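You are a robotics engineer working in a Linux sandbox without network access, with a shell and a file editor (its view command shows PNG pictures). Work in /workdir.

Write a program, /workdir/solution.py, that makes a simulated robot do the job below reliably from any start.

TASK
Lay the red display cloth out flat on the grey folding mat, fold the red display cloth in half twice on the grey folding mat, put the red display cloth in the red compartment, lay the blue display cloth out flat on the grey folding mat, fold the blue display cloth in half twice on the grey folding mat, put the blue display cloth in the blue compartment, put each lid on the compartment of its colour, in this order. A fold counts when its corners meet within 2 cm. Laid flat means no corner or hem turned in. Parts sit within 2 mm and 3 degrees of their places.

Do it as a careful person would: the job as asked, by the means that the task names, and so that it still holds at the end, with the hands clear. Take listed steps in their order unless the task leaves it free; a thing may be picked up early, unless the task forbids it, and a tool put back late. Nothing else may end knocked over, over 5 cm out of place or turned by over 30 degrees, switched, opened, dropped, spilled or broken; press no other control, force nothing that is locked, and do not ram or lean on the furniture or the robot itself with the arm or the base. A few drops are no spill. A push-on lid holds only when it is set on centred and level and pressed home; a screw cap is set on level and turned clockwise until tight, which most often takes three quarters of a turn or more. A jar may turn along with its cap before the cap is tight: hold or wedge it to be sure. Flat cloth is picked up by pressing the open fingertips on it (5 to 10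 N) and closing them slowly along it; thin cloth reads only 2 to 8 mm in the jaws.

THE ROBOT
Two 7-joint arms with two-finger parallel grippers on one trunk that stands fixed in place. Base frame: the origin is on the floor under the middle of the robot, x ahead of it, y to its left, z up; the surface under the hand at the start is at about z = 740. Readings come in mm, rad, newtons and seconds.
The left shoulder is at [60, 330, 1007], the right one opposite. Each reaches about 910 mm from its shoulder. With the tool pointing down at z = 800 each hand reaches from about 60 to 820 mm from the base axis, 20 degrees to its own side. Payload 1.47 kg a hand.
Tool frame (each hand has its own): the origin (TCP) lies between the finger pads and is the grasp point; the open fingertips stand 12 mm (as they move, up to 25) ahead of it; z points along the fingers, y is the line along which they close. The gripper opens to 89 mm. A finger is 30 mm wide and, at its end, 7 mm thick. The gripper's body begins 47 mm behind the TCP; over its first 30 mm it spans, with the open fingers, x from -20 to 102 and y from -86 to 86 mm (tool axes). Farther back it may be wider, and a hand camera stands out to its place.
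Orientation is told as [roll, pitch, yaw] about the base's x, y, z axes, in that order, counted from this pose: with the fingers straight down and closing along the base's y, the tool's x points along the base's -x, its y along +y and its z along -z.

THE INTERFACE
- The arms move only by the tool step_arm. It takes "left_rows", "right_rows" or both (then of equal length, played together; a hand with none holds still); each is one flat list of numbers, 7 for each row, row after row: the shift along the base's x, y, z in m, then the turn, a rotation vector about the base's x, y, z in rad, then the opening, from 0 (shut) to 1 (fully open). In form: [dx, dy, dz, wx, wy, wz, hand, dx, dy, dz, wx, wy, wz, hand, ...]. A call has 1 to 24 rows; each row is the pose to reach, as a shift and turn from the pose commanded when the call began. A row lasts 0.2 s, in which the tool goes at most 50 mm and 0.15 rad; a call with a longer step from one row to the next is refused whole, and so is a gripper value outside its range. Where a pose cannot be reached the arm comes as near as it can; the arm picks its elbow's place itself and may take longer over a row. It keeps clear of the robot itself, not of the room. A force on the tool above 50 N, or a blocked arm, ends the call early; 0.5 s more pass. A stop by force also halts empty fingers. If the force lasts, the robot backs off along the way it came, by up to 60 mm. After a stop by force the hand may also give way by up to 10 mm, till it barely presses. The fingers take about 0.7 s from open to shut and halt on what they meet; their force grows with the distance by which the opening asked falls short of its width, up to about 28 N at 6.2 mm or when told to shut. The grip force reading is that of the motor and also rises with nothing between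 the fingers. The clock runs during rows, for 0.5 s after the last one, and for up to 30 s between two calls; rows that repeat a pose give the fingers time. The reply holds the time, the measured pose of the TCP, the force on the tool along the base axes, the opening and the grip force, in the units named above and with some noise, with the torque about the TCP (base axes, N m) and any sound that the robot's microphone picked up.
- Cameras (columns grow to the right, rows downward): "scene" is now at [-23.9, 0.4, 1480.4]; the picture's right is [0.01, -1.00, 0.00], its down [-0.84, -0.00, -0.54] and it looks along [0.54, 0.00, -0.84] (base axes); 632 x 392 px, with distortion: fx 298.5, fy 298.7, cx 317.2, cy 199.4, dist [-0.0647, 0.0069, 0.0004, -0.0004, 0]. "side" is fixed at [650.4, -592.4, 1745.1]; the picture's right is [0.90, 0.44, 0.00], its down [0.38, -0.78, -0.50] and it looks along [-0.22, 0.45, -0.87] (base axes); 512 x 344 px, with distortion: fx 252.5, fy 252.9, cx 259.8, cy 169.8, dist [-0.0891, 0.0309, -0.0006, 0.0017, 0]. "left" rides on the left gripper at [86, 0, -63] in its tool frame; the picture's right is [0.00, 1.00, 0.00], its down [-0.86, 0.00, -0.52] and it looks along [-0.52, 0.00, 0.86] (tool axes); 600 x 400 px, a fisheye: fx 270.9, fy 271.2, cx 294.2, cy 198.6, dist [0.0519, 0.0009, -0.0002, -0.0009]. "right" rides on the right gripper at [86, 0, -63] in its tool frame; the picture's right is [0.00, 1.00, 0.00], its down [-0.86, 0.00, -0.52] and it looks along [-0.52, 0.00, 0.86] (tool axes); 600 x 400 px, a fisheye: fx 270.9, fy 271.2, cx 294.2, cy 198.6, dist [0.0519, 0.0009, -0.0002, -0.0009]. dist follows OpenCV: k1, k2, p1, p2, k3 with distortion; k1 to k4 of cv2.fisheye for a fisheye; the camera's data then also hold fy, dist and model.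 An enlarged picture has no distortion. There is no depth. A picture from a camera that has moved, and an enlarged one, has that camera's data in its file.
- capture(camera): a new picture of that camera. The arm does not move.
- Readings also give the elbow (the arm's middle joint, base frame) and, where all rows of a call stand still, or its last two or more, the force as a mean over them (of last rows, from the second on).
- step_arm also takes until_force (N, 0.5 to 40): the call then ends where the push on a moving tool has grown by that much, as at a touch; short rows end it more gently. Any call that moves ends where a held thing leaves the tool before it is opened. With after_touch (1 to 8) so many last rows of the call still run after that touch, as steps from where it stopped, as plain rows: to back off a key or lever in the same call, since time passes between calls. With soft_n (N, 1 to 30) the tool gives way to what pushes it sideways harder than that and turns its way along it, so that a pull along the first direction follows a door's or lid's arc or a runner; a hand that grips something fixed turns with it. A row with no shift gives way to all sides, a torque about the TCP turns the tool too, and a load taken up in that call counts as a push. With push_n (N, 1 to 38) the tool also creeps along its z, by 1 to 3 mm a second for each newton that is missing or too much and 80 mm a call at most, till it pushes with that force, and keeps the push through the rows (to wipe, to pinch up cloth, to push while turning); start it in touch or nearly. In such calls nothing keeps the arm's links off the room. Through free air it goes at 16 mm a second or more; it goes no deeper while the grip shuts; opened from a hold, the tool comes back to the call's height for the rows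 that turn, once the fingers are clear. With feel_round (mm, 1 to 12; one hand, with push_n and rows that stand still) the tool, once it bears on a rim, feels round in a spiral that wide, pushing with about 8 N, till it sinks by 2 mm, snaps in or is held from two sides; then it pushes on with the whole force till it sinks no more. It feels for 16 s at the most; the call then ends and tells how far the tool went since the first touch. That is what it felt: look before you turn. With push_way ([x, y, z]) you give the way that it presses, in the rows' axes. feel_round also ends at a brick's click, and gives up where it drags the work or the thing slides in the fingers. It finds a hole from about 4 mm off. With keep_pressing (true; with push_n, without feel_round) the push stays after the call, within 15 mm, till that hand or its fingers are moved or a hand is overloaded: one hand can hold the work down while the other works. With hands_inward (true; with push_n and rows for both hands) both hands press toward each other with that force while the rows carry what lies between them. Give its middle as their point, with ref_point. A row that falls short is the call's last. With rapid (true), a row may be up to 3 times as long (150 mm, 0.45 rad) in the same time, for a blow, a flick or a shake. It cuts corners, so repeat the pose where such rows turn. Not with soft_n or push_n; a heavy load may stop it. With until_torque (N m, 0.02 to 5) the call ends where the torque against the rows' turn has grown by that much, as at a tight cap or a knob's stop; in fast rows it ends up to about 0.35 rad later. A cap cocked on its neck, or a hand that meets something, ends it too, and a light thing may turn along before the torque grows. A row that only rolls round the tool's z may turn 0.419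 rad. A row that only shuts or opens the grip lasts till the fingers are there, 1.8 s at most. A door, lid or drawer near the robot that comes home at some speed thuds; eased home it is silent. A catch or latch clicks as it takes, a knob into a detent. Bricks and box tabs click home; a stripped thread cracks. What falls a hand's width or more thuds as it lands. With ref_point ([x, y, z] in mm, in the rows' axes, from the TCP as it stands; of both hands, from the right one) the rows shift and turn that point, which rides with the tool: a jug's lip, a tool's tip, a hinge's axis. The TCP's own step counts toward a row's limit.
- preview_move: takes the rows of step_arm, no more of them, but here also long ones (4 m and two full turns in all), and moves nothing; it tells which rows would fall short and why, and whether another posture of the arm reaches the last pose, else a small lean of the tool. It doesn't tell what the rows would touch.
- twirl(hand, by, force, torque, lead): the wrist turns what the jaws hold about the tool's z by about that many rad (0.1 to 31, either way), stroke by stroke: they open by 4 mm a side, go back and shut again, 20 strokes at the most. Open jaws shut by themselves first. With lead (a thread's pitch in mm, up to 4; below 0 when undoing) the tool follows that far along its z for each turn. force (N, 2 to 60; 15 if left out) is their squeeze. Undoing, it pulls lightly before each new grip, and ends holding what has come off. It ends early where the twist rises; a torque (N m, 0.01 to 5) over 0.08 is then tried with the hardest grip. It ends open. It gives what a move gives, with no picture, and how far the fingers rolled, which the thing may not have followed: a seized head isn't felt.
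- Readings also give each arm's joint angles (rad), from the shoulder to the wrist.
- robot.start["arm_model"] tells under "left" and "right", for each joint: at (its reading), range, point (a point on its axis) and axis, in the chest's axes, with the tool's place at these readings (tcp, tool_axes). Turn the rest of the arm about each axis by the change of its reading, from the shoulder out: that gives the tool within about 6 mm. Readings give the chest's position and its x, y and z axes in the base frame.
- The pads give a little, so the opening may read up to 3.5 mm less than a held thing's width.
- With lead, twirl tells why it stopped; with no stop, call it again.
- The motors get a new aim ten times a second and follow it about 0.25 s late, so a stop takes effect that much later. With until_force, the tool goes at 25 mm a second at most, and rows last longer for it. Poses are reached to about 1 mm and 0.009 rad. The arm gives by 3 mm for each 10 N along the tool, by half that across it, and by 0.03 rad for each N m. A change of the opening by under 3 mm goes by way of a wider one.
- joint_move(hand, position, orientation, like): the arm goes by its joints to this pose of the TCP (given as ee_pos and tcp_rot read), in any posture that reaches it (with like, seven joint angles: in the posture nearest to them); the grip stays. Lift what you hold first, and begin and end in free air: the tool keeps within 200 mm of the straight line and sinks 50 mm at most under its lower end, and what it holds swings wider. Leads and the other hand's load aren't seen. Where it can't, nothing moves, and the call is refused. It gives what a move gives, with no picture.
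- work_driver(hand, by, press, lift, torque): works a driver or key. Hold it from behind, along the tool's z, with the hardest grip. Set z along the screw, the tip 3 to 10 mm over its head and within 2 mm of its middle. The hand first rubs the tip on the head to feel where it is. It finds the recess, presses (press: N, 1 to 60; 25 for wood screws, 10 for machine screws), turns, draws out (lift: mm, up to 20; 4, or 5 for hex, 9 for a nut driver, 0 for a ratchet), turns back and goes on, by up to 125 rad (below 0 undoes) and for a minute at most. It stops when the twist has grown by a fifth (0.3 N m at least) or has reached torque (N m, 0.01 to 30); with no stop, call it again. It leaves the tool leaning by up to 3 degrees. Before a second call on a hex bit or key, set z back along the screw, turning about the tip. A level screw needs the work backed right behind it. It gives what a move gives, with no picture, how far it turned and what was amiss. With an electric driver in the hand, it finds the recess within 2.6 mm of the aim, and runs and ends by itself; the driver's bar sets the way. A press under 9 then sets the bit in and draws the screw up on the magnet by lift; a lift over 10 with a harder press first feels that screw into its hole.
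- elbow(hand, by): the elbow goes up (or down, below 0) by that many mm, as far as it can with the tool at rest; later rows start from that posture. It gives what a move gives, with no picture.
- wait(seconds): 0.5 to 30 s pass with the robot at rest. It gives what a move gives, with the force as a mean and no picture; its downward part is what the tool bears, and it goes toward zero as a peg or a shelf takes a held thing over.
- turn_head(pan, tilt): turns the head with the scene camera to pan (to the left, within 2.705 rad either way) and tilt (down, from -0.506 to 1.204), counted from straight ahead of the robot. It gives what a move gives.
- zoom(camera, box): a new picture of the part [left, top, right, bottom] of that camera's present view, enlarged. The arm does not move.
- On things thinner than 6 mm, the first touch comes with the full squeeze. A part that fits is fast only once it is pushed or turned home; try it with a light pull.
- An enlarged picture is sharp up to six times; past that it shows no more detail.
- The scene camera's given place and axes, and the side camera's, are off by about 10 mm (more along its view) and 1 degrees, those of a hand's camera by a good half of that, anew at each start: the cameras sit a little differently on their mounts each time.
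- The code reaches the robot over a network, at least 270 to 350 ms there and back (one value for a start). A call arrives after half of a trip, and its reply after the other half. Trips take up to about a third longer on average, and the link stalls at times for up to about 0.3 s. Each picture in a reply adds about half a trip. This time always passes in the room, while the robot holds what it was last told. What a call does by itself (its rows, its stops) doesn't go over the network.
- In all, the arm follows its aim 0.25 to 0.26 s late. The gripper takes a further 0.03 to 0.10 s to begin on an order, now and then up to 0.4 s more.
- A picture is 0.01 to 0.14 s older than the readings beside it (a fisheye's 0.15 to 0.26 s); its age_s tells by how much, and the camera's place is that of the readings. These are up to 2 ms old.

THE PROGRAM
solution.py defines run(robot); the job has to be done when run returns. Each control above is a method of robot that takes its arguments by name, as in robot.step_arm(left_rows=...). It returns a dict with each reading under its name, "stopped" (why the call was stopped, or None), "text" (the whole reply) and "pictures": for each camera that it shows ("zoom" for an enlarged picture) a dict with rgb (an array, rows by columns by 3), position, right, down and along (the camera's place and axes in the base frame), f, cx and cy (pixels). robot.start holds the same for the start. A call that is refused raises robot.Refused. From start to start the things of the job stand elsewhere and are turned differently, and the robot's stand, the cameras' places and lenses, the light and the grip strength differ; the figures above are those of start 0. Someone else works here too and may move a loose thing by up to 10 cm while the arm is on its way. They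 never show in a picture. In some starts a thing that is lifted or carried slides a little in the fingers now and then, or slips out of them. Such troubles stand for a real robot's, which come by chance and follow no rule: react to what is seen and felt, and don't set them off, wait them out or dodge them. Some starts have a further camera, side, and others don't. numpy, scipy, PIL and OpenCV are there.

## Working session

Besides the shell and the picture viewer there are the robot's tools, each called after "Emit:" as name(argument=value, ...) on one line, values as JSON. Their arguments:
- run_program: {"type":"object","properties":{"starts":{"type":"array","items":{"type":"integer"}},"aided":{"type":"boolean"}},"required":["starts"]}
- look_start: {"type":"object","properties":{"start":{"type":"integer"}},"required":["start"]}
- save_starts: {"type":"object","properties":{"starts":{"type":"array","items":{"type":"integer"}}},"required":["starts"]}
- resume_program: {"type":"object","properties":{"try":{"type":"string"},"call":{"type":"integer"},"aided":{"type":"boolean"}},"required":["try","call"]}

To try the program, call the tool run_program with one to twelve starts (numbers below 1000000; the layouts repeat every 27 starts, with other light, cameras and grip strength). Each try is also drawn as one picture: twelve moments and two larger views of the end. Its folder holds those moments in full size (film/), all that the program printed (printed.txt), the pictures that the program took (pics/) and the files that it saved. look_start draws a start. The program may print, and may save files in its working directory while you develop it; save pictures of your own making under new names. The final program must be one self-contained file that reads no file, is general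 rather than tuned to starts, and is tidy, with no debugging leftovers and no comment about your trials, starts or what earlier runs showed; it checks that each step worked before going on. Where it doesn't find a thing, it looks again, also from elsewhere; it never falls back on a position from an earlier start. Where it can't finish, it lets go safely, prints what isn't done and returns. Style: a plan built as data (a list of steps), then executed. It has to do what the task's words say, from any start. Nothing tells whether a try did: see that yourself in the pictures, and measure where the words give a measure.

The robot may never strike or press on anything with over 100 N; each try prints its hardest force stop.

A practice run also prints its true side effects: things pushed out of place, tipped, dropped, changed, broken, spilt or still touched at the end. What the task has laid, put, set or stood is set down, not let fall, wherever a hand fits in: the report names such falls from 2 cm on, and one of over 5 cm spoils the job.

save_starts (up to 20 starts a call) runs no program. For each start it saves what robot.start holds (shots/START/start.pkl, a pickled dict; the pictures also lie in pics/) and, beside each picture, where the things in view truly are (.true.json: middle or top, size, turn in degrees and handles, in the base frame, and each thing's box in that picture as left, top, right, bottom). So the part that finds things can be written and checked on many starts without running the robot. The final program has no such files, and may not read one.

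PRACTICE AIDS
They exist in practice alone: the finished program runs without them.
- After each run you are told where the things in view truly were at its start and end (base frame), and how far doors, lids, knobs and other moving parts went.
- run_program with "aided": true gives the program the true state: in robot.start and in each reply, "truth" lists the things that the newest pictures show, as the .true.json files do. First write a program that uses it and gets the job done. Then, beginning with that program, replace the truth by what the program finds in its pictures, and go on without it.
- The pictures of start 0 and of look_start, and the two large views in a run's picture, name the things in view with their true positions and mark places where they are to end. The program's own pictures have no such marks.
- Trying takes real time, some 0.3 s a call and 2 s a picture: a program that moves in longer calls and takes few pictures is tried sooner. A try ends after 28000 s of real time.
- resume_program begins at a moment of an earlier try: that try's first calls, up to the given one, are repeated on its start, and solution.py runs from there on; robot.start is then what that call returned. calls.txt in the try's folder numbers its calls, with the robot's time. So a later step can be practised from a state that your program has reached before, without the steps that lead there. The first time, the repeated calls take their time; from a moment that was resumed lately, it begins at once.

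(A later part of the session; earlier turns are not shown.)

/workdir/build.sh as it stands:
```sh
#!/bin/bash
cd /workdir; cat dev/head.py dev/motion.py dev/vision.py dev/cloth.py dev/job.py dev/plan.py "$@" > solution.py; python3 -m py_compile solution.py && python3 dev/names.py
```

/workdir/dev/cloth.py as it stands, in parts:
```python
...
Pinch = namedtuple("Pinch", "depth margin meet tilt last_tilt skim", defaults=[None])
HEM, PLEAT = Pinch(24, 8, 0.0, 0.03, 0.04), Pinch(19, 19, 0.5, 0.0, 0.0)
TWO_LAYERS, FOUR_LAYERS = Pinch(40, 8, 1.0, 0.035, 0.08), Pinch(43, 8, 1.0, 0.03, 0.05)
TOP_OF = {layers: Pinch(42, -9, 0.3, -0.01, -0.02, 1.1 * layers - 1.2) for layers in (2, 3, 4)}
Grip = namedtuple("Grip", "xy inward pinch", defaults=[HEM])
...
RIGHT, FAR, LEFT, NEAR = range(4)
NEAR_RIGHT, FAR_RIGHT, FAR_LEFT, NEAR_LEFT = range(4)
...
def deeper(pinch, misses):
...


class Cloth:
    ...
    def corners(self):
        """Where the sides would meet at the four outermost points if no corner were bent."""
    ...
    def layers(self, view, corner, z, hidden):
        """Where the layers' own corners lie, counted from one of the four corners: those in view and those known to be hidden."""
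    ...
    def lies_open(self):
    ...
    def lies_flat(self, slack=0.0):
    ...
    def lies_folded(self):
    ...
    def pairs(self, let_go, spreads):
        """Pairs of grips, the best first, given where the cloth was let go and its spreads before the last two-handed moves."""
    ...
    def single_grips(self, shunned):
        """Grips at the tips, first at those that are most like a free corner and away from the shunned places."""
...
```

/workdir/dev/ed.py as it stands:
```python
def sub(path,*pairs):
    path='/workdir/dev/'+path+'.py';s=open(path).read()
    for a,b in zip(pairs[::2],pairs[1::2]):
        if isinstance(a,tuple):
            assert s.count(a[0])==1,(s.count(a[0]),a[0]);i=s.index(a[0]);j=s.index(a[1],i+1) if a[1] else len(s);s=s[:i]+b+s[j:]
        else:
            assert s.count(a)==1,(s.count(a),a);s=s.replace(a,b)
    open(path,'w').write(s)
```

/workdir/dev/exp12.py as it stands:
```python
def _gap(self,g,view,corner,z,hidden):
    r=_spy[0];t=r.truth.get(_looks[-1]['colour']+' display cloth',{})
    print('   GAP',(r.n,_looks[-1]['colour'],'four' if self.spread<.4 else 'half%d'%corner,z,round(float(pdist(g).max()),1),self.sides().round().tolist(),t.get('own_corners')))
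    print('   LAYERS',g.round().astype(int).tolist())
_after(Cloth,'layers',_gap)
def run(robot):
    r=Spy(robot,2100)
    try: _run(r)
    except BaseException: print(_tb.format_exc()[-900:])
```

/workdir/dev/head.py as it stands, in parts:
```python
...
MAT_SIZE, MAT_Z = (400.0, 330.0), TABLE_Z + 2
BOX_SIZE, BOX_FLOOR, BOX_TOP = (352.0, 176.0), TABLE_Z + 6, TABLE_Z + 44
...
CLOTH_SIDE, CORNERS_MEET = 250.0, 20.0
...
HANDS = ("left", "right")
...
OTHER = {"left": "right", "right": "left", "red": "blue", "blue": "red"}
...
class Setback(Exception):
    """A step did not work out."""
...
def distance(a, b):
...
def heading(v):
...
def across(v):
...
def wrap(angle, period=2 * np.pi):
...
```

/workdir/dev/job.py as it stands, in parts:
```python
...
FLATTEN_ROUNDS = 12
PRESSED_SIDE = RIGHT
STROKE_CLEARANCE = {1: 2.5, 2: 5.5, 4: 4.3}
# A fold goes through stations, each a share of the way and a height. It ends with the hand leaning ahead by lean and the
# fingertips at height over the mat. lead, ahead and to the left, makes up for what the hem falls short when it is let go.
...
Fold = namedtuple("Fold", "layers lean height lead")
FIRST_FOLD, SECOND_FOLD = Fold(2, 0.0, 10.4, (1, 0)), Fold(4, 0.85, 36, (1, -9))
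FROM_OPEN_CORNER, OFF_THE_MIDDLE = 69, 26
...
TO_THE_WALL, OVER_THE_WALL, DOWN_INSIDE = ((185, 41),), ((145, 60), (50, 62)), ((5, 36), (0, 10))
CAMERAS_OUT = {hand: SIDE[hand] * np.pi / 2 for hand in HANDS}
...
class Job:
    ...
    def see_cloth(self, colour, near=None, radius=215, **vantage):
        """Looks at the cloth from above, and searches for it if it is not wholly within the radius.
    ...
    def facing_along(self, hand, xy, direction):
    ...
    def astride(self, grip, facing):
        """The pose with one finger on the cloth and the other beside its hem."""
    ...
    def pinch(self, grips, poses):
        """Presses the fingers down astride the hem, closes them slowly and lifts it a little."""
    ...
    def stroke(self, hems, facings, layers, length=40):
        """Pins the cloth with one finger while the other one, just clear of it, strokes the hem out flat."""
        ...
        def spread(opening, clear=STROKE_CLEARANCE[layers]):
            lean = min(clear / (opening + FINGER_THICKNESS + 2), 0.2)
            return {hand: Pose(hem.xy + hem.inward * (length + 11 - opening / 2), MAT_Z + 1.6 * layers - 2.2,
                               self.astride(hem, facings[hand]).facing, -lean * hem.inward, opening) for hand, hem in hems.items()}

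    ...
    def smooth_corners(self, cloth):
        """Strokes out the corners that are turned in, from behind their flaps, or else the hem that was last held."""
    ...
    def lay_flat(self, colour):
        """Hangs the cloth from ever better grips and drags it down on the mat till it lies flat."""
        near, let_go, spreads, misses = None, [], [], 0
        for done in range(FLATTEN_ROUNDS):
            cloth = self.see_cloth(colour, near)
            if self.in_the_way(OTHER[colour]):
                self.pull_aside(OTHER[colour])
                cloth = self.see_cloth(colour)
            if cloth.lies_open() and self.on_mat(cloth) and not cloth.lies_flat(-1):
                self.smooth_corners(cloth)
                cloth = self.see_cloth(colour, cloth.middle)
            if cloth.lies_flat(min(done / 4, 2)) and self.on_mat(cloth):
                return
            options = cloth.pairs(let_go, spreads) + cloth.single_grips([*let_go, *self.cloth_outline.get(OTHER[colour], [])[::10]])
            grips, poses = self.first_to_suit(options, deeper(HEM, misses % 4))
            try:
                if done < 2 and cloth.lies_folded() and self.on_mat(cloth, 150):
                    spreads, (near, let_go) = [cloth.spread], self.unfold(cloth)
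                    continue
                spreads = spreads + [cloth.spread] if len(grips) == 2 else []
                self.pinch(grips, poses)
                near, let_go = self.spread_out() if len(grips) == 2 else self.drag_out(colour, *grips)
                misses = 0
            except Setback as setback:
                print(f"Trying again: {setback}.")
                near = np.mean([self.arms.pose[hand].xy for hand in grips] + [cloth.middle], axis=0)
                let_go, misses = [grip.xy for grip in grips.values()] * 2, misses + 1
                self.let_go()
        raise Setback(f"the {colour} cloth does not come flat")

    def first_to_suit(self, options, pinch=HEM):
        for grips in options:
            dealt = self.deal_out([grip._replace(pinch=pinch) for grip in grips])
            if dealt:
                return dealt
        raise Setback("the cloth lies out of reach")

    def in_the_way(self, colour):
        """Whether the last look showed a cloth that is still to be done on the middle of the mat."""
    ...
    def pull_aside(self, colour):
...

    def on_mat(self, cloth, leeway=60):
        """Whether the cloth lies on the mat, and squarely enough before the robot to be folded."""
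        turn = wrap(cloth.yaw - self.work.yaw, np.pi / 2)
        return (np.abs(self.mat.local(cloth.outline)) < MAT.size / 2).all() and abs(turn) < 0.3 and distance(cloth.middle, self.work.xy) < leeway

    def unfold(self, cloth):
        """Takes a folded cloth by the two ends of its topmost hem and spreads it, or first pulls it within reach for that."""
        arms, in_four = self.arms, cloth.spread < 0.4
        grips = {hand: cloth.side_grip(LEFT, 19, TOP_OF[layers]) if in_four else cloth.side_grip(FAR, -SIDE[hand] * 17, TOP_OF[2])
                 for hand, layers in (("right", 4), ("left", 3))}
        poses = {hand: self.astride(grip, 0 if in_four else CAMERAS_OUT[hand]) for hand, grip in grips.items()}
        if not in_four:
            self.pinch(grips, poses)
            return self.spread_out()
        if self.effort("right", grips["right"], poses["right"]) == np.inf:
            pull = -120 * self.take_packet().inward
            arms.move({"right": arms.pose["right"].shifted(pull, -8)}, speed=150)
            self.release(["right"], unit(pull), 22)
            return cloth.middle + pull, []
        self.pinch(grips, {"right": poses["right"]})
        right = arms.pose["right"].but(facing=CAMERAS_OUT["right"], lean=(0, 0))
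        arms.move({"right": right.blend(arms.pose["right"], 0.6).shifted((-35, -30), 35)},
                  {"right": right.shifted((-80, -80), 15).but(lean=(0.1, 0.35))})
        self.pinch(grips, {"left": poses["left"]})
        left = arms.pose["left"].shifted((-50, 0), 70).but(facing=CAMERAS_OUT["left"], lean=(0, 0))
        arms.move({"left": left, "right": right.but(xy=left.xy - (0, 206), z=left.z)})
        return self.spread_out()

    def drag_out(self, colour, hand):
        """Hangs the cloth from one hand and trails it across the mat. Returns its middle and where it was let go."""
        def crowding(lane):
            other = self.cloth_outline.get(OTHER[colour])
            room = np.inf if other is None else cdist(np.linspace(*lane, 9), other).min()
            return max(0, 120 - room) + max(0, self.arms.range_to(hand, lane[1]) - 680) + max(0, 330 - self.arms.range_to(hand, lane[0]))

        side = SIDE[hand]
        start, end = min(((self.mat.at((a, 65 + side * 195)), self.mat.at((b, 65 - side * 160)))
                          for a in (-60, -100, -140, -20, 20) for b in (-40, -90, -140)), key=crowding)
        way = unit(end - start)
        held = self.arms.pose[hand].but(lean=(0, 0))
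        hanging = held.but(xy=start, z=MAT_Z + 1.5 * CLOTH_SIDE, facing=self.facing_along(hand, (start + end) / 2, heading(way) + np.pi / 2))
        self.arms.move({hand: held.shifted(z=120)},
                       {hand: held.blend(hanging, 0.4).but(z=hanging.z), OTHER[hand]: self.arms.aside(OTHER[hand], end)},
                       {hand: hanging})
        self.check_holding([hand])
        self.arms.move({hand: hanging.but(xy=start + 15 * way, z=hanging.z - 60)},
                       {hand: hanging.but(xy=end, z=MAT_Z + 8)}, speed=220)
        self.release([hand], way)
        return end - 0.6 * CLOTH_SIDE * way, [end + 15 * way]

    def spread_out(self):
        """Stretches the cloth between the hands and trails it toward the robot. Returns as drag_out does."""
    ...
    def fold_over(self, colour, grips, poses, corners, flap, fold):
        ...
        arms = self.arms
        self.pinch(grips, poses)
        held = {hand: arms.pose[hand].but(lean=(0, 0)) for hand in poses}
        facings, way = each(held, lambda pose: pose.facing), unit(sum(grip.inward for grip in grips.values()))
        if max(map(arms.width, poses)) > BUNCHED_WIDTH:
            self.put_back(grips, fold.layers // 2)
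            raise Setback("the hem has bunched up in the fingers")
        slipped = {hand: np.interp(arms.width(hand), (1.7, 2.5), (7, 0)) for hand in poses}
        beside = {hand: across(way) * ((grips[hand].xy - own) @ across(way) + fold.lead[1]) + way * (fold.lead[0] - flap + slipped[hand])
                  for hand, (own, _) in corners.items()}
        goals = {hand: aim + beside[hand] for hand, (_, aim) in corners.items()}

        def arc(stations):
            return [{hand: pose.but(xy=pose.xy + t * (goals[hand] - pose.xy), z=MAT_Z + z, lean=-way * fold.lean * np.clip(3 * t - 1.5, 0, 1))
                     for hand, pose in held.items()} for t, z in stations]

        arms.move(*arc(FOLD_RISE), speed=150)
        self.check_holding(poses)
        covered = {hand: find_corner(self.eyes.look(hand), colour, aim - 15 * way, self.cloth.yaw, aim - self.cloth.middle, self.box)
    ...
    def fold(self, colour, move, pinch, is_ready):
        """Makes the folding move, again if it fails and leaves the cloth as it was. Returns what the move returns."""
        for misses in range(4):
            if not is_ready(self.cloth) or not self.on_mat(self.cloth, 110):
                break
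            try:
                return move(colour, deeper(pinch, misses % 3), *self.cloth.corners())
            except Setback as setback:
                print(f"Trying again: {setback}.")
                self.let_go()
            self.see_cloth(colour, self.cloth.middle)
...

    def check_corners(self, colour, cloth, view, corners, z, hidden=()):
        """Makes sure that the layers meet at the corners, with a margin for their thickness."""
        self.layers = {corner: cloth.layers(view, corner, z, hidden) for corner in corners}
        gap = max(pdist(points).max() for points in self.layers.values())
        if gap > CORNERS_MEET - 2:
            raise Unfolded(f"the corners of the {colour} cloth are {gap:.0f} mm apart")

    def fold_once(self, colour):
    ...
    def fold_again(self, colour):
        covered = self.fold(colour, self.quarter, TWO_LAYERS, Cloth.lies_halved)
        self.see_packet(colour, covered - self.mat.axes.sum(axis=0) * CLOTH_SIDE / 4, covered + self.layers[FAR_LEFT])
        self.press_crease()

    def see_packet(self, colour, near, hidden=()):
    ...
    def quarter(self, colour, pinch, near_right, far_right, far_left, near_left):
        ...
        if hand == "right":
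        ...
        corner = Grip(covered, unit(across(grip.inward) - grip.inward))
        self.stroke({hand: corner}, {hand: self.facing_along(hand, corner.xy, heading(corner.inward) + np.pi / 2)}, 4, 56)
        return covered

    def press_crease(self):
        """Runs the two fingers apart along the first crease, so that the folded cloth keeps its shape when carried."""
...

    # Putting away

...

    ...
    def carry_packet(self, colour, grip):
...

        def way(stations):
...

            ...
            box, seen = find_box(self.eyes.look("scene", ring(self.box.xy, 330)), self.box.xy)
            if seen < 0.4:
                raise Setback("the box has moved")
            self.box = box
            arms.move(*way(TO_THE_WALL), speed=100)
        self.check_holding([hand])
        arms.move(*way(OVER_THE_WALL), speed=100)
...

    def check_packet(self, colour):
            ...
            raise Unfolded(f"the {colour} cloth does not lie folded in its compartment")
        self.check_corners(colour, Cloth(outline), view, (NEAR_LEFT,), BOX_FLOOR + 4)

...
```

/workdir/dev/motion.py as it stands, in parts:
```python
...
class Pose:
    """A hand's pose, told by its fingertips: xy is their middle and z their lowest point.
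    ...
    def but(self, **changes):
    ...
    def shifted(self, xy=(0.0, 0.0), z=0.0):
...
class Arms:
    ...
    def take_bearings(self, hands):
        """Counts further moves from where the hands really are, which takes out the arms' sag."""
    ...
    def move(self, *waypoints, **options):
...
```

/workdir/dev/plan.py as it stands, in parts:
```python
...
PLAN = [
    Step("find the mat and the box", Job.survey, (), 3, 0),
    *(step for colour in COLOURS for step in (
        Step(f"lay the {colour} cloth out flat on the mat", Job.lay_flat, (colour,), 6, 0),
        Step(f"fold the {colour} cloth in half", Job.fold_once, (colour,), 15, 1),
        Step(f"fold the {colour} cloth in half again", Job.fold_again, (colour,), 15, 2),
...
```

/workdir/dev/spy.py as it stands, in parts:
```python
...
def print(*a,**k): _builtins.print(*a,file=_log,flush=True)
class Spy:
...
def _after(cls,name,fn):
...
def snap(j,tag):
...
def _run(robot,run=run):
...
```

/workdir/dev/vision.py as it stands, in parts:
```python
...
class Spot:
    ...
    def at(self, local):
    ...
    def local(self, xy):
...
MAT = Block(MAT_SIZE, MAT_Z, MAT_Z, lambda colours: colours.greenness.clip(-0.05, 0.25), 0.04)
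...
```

```bash
cd /workdir/dev; cp job.py job_062.py; cp cloth.py cloth_062.py; python3 - <<'E'
from ed import sub
sub('job',
'PRESSED_SIDE = RIGHT\nSTROKE_CLEARANCE = {1: 2.5, 2: 5.5, 4: 4.3}\n',
'''PAT = True
MAT_MARGIN, BOX_MARGIN = 2.0, 4.5
# By the number of layers: the height of the finger that pins them, and how much higher the stroking finger is.
PIN_HEIGHT, STROKE_CLEARANCE = {1: -0.6, 2: -0.5, 4: 2.2}, {1: 2.5, 2: 5.8, 4: 5.3}
''',
'FIRST_FOLD, SECOND_FOLD = Fold(2, 0.0, 10.4, (1, 0)), Fold(4, 0.85, 36, (1, -9))',
'FIRST_FOLD = Fold(2, 0.0, 10.4, {"left": (5, 0), "right": (0, 0)})\nSECOND_FOLD = Fold(4, 0.85, 36, dict.fromkeys(HANDS, (2, -10)))',
'''        beside = {hand: across(way) * ((grips[hand].xy - own) @ across(way) + fold.lead[1]) + way * (fold.lead[0] - flap + slipped[hand])
                  for hand, (own, _) in corners.items()}
''','''        beside = {hand: np.add(fold.lead[hand], (slipped[hand] - flap, (grips[hand].xy - own) @ across(way))) @ [way, across(way)]
                  for hand, (own, _) in corners.items()}
''',
'MAT_Z + 1.6 * layers - 2.2,','MAT_Z + PIN_HEIGHT[layers],',
('    def press_crease(self):','    # Putting away'),'',
'''covered + self.layers[FAR_LEFT])
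        self.press_crease()
''','''covered + self.layers[FAR_LEFT][2:] + (1, 2))
''',
'''        self.stroke({hand: corner}, {hand: self.facing_along(hand, corner.xy, heading(corner.inward) + np.pi / 2)}, 4, 56)
        return covered
''','''        facing = self.facing_along(hand, corner.xy, heading(corner.inward) + np.pi / 2)
        if PAT:
            down = Pose(corner.xy + 15 * corner.inward, MAT_Z + PIN_HEIGHT[4], facing, opening=9)
            self.arms.move(({hand: down.shifted(z=34)}, 3))
            self.arms.take_bearings([hand])
            self.arms.move(({hand: down}, 4), ({hand: down}, 8), ({hand: down.shifted(z=34)}, 4))
        else:
            self.stroke({hand: corner}, {hand: facing}, 4, 56)
        return covered
''',
'def check_corners(self, colour, cloth, view, corners, z, hidden=()):\n        """Makes sure that the layers meet at the corners, with a margin for their thickness."""',
'def check_corners(self, colour, cloth, view, corners, z, hidden=(), margin=MAT_MARGIN):\n        """Makes sure that the layers meet at the corners, with a margin for their thickness and for what can\'t be seen."""',
'if gap > CORNERS_MEET - 2:','if gap > CORNERS_MEET - margin:',
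'(NEAR_LEFT,), BOX_FLOOR + 4)','(NEAR_LEFT,), BOX_FLOOR + 4, margin=BOX_MARGIN)',
('    def on_mat(self','    def unfold('),'''    def on_mat(self, cloth, leeway=60, overhang=0):
        """Whether the cloth lies on the mat, and squarely enough before the robot to be folded."""
        return ((np.abs(self.mat.local(cloth.outline)) < MAT.size / 2 + overhang).all()
                and abs(wrap(cloth.yaw - self.work.yaw, np.pi / 2)) < 0.3 and distance(cloth.middle, self.work.xy) < leeway)

''',
'not self.on_mat(self.cloth, 110):','not self.on_mat(self.cloth, 110, 12):',
'''            if seen < 0.4:
                raise Setback("the box has moved")
            self.box = box
            arms.move(*way(TO_THE_WALL), speed=100)
''','''            if seen > 0.4:
                self.box = box
                arms.move(*way(TO_THE_WALL), speed=100)
''',
('        near, let_go, spreads, misses = None','    def first_to_suit'),'''        near = self.cloth_outline[colour].mean(axis=0) if colour in self.cloth_outline else None
        let_go, spreads, misses, slips = [], [], 0, 0
        for done in range(FLATTEN_ROUNDS):
            cloth = self.see_cloth(colour, near)
            if self.in_the_way(OTHER[colour]):
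                self.pull_aside(OTHER[colour])
                cloth = self.see_cloth(colour)
            if cloth.lies_open() and self.on_mat(cloth) and not cloth.lies_flat(-1):
                self.smooth_corners(cloth)
                cloth = self.see_cloth(colour, cloth.middle)
            if cloth.lies_flat(min(done / 4, 2)) and self.on_mat(cloth):
                return
            options = cloth.pairs(let_go, spreads) + cloth.single_grips([*let_go, *self.cloth_outline.get(OTHER[colour], [])[::10]])
            grips, poses = self.first_to_suit(options, deeper(HEM, misses % 4))
            try:
                if done < 2 and cloth.lies_folded() and self.on_mat(cloth, 150, 30):
                    spreads, (near, let_go) = [cloth.spread], self.unfold(cloth)
                elif slips % 3 == 2:
                    spreads, slips = [], slips + 1
                    near, let_go = self.pull_free(colour, cloth)
                else:
                    spreads = spreads + [cloth.spread] if len(grips) == 2 else []
                    self.pinch(grips, poses)
                    slips += 1
                    near, let_go = self.spread_out() if len(grips) == 2 else self.drag_out(colour, *grips)
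                misses = slips = 0
            except Setback as setback:
                print(f"Trying again: {setback}.")
                near = np.mean([self.arms.pose[hand].xy for hand in grips] + [cloth.middle], axis=0)
                let_go, misses = [grip.xy for grip in grips.values()] * 2, misses + 1
                self.let_go()
        raise Setback(f"the {colour} cloth does not come flat")

''',
'    def drag_out(self, colour, hand):','''    def pull_free(self, colour, cloth):
        """Slides a cloth that can't be lifted, as it has caught on the mat, over the mat's edge and drags it out from there."""
        grip = Grip(cloth.middle, self.mat.axes[0], deeper(PLEAT, 3))
        self.pinch({"left": grip}, {"left": self.astride(grip, CAMERAS_OUT["left"])})
        self.arms.move({"left": self.arms.pose["left"].but(xy=self.work.at((-30, 400)), lean=(0, 0))}, speed=60)
        return self.drag_out(colour, "left")

    def drag_out(self, colour, hand):''')
sub('cloth','TOP_OF = {layers: Pinch(42, -9, 0.3, -0.01, -0.02, 1.1 * layers - 1.2) for layers in (2, 3, 4)}','TOP_OF = {layers: Pinch(42, -9, 0.3, -0.01, -0.02, skim) for layers, skim in ((2, 1.6), (3, 2.1), (4, 3.5))}')
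E
cat > exp14.py <<'E'
def run(robot):
    r=Spy(robot,2400);k=[r.id]
    def once(j,c):
        global PAT
        k[0]+=1;v=k[0]%2;PAT=not v;PIN_HEIGHT.update({2:-.5-1.5*v,4:2.2-1.5*v});print('   VARIANT near','AB'[v]);j.fold_once(c)
    _after(Job,'stroke',lambda j,res,*a:_sys._getframe(3).f_code.co_name=='quarter' and snap(j,'str'))
    PLAN[:]=[s._replace(action={'fold_once':once}.get(s.action.__name__,s.action)) for s in PLAN]
    try: _run(r)
    except BaseException: print(_tb.format_exc()[-900:])
E
cd ..; cat dev/mock.py | sed -n 25,60p; ./build.sh; timeout 500 python3 dev/mock.py 2>&1 | tail -12
```

```text
    P=c+np.array([[-a,-b],[a,-b],[a,b],[-a,b],[-a,-b]])/2
    return Cloth(np.vstack([np.linspace(p,q,200,endpoint=False) for p,q in zip(P,P[1:])]))
find_corner=lambda v,c,near,*o:near
if __name__=='__main__':
  import time
  Cloth.layers=lambda *a:np.eye(2)
  for m in[(440,86),(490,-64),(640,86),(640,36),(590,-64),(440,-114),(540,-14)]:
    r=Fake(0);j=Job(r);j.mat=Spot(*m,0);j.box=Spot(m[0]-15,m[1]-283,0);j.work=Spot(*j.mat.at(np.clip(j.mat.local((480, 0)), (-46, -12), (35, 5))),0)
    def sc(colour,near=None,radius=215,**k):
        j.view=j.look_down(j.work.xy if near is None else near,radius,**k);j.cloth=nxt;j.cloth_outline[colour]=nxt.outline;return nxt
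    j.see_cloth=sc;j.see_box=lambda hand='right':j.look_down(j.box.xy,230,hand,380,j.facing_along(hand,j.box.xy,np.pi/2));j.box_stands=lambda a:False
    find_box=lambda *a:(j.box,1);find_packet=lambda v,c,p:rect(p.xy,128,128).outline
    try:
        nxt=rect(j.mat.at((50,150)),120,150);j.pull_aside('blue')
        nxt=rect(j.work.xy,250,250);sc('red');t=time.time();g=j.first_to_suit(nxt.pairs([],[.5]));print('%.1fs'%(time.time()-t),g[0]['right'].xy.round(),end='');nxt.single_grips([]);j.pinch(*g);j.spread_out();j.lay_flat('red');j.smooth_corners(nxt)
        nxt=rect(j.work.xy+(42,0),124,250);j.fold_once('red');j.unfold(nxt)
        r.w=10
        with suppress(Setback): j.quarter('red',TWO_LAYERS,*nxt.corners())
        r.w=3;nxt=rect(j.work.xy+(42,62),124,124);j.fold_again('red');j.unfold(nxt);j.stow('red');j.cloth_outline['blue']=nxt.outline;j.stow('blue');j.strip_fingers();r.w=2;exec('with suppress(Setback): j.take_packet()');j.take_out('red');j.take_out('blue');j.withdraw();print(m,'ok',r.rows)
    except Exception: print(m,traceback.format_exc()[-700:])
unused ['__init__']
0.0s [600. -36.](440, 86) ok 1289
0.0s [ 605. -169.](490, -64) ok 1356
0.0s [469. -36.](640, 86) ok 1206
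0.0s [719. -86.](640, 36) ok 1306
0.0s [ 669. -169.](590, -64) ok 1360
0.0s [ 600. -219.](440, -114) ok 1350
0.0s [ 619. -119.](540, -14) ok 1351
```

```bash
cd /workdir; ./build.sh dev/spy.py dev/exp12.py dev/exp14.py; timeout 500 python3 dev/mock.py | tail -5; wc -l dev/*.py solution.py | tail -60; cat dev/exp14.py
```

```text
0.0s [469. -36.](640, 86) ok 1206
0.0s [719. -86.](640, 36) ok 1306
0.0s [ 669. -169.](590, -64) ok 1360
0.0s [ 600. -219.](440, -114) ok 1350
0.0s [ 619. -119.](540, -14) ok 1351
    19 dev/f8.py
    25 dev/f9.py
    18 dev/flat.py
    15 dev/flat2.py
    21 dev/folds.py
    22 dev/gap.py
    16 dev/gt.py
    72 dev/head.py
    19 dev/hp.py
   723 dev/job.py
   424 dev/job_008.py
   503 dev/job_014.py
   521 dev/job_023.py
   543 dev/job_026.py
   534 dev/job_029.py
   560 dev/job_035.py
   591 dev/job_040.py
   633 dev/job_041.py
   640 dev/job_042.py
   645 dev/job_043.py
   679 dev/job_044.py
   711 dev/job_057.py
   715 dev/job_062.py
    21 dev/layers.py
    79 dev/lib0.py
    28 dev/lib7.py
    28 dev/lib8.py
    24 dev/looks.py
    12 dev/m.py
    23 dev/mkres.py
    44 dev/mock.py
   239 dev/motion.py
   156 dev/motion_old.py
    11 dev/names.py
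    16 dev/pk.py
    21 dev/pk2.py
    38 dev/plan.py
     9 dev/pv.py
    15 dev/pv2.py
     9 dev/res.py
    14 dev/sheet.py
    17 dev/snaps.py
     9 dev/sp.py
   116 dev/spy.py
    23 dev/st.py
    12 dev/stat1.py
    28 dev/story.py
    14 dev/t1.py
    13 dev/t2.py
    19 dev/t3.py
    10 dev/t4.py
     6 dev/t5.py
    13 dev/t6.py
    13 dev/t7.py
    12 dev/t8.py
    22 dev/t9.py
   377 dev/vision.py
    17 dev/why.py
  1769 solution.py
 13419 total
def run(robot):
    r=Spy(robot,2400);k=[r.id]
    def once(j,c):
        global PAT
        k[0]+=1;v=k[0]%2;PAT=not v;PIN_HEIGHT.update({2:-.5-1.5*v,4:2.2-1.5*v});print('   VARIANT near','AB'[v]);j.fold_once(c)
    _after(Job,'stroke',lambda j,res,*a:_sys._getframe(3).f_code.co_name=='quarter' and snap(j,'str'))
    PLAN[:]=[s._replace(action={'fold_once':once}.get(s.action.__name__,s.action)) for s in PLAN]
    try: _run(r)
    except BaseException: print(_tb.format_exc()[-900:])
```

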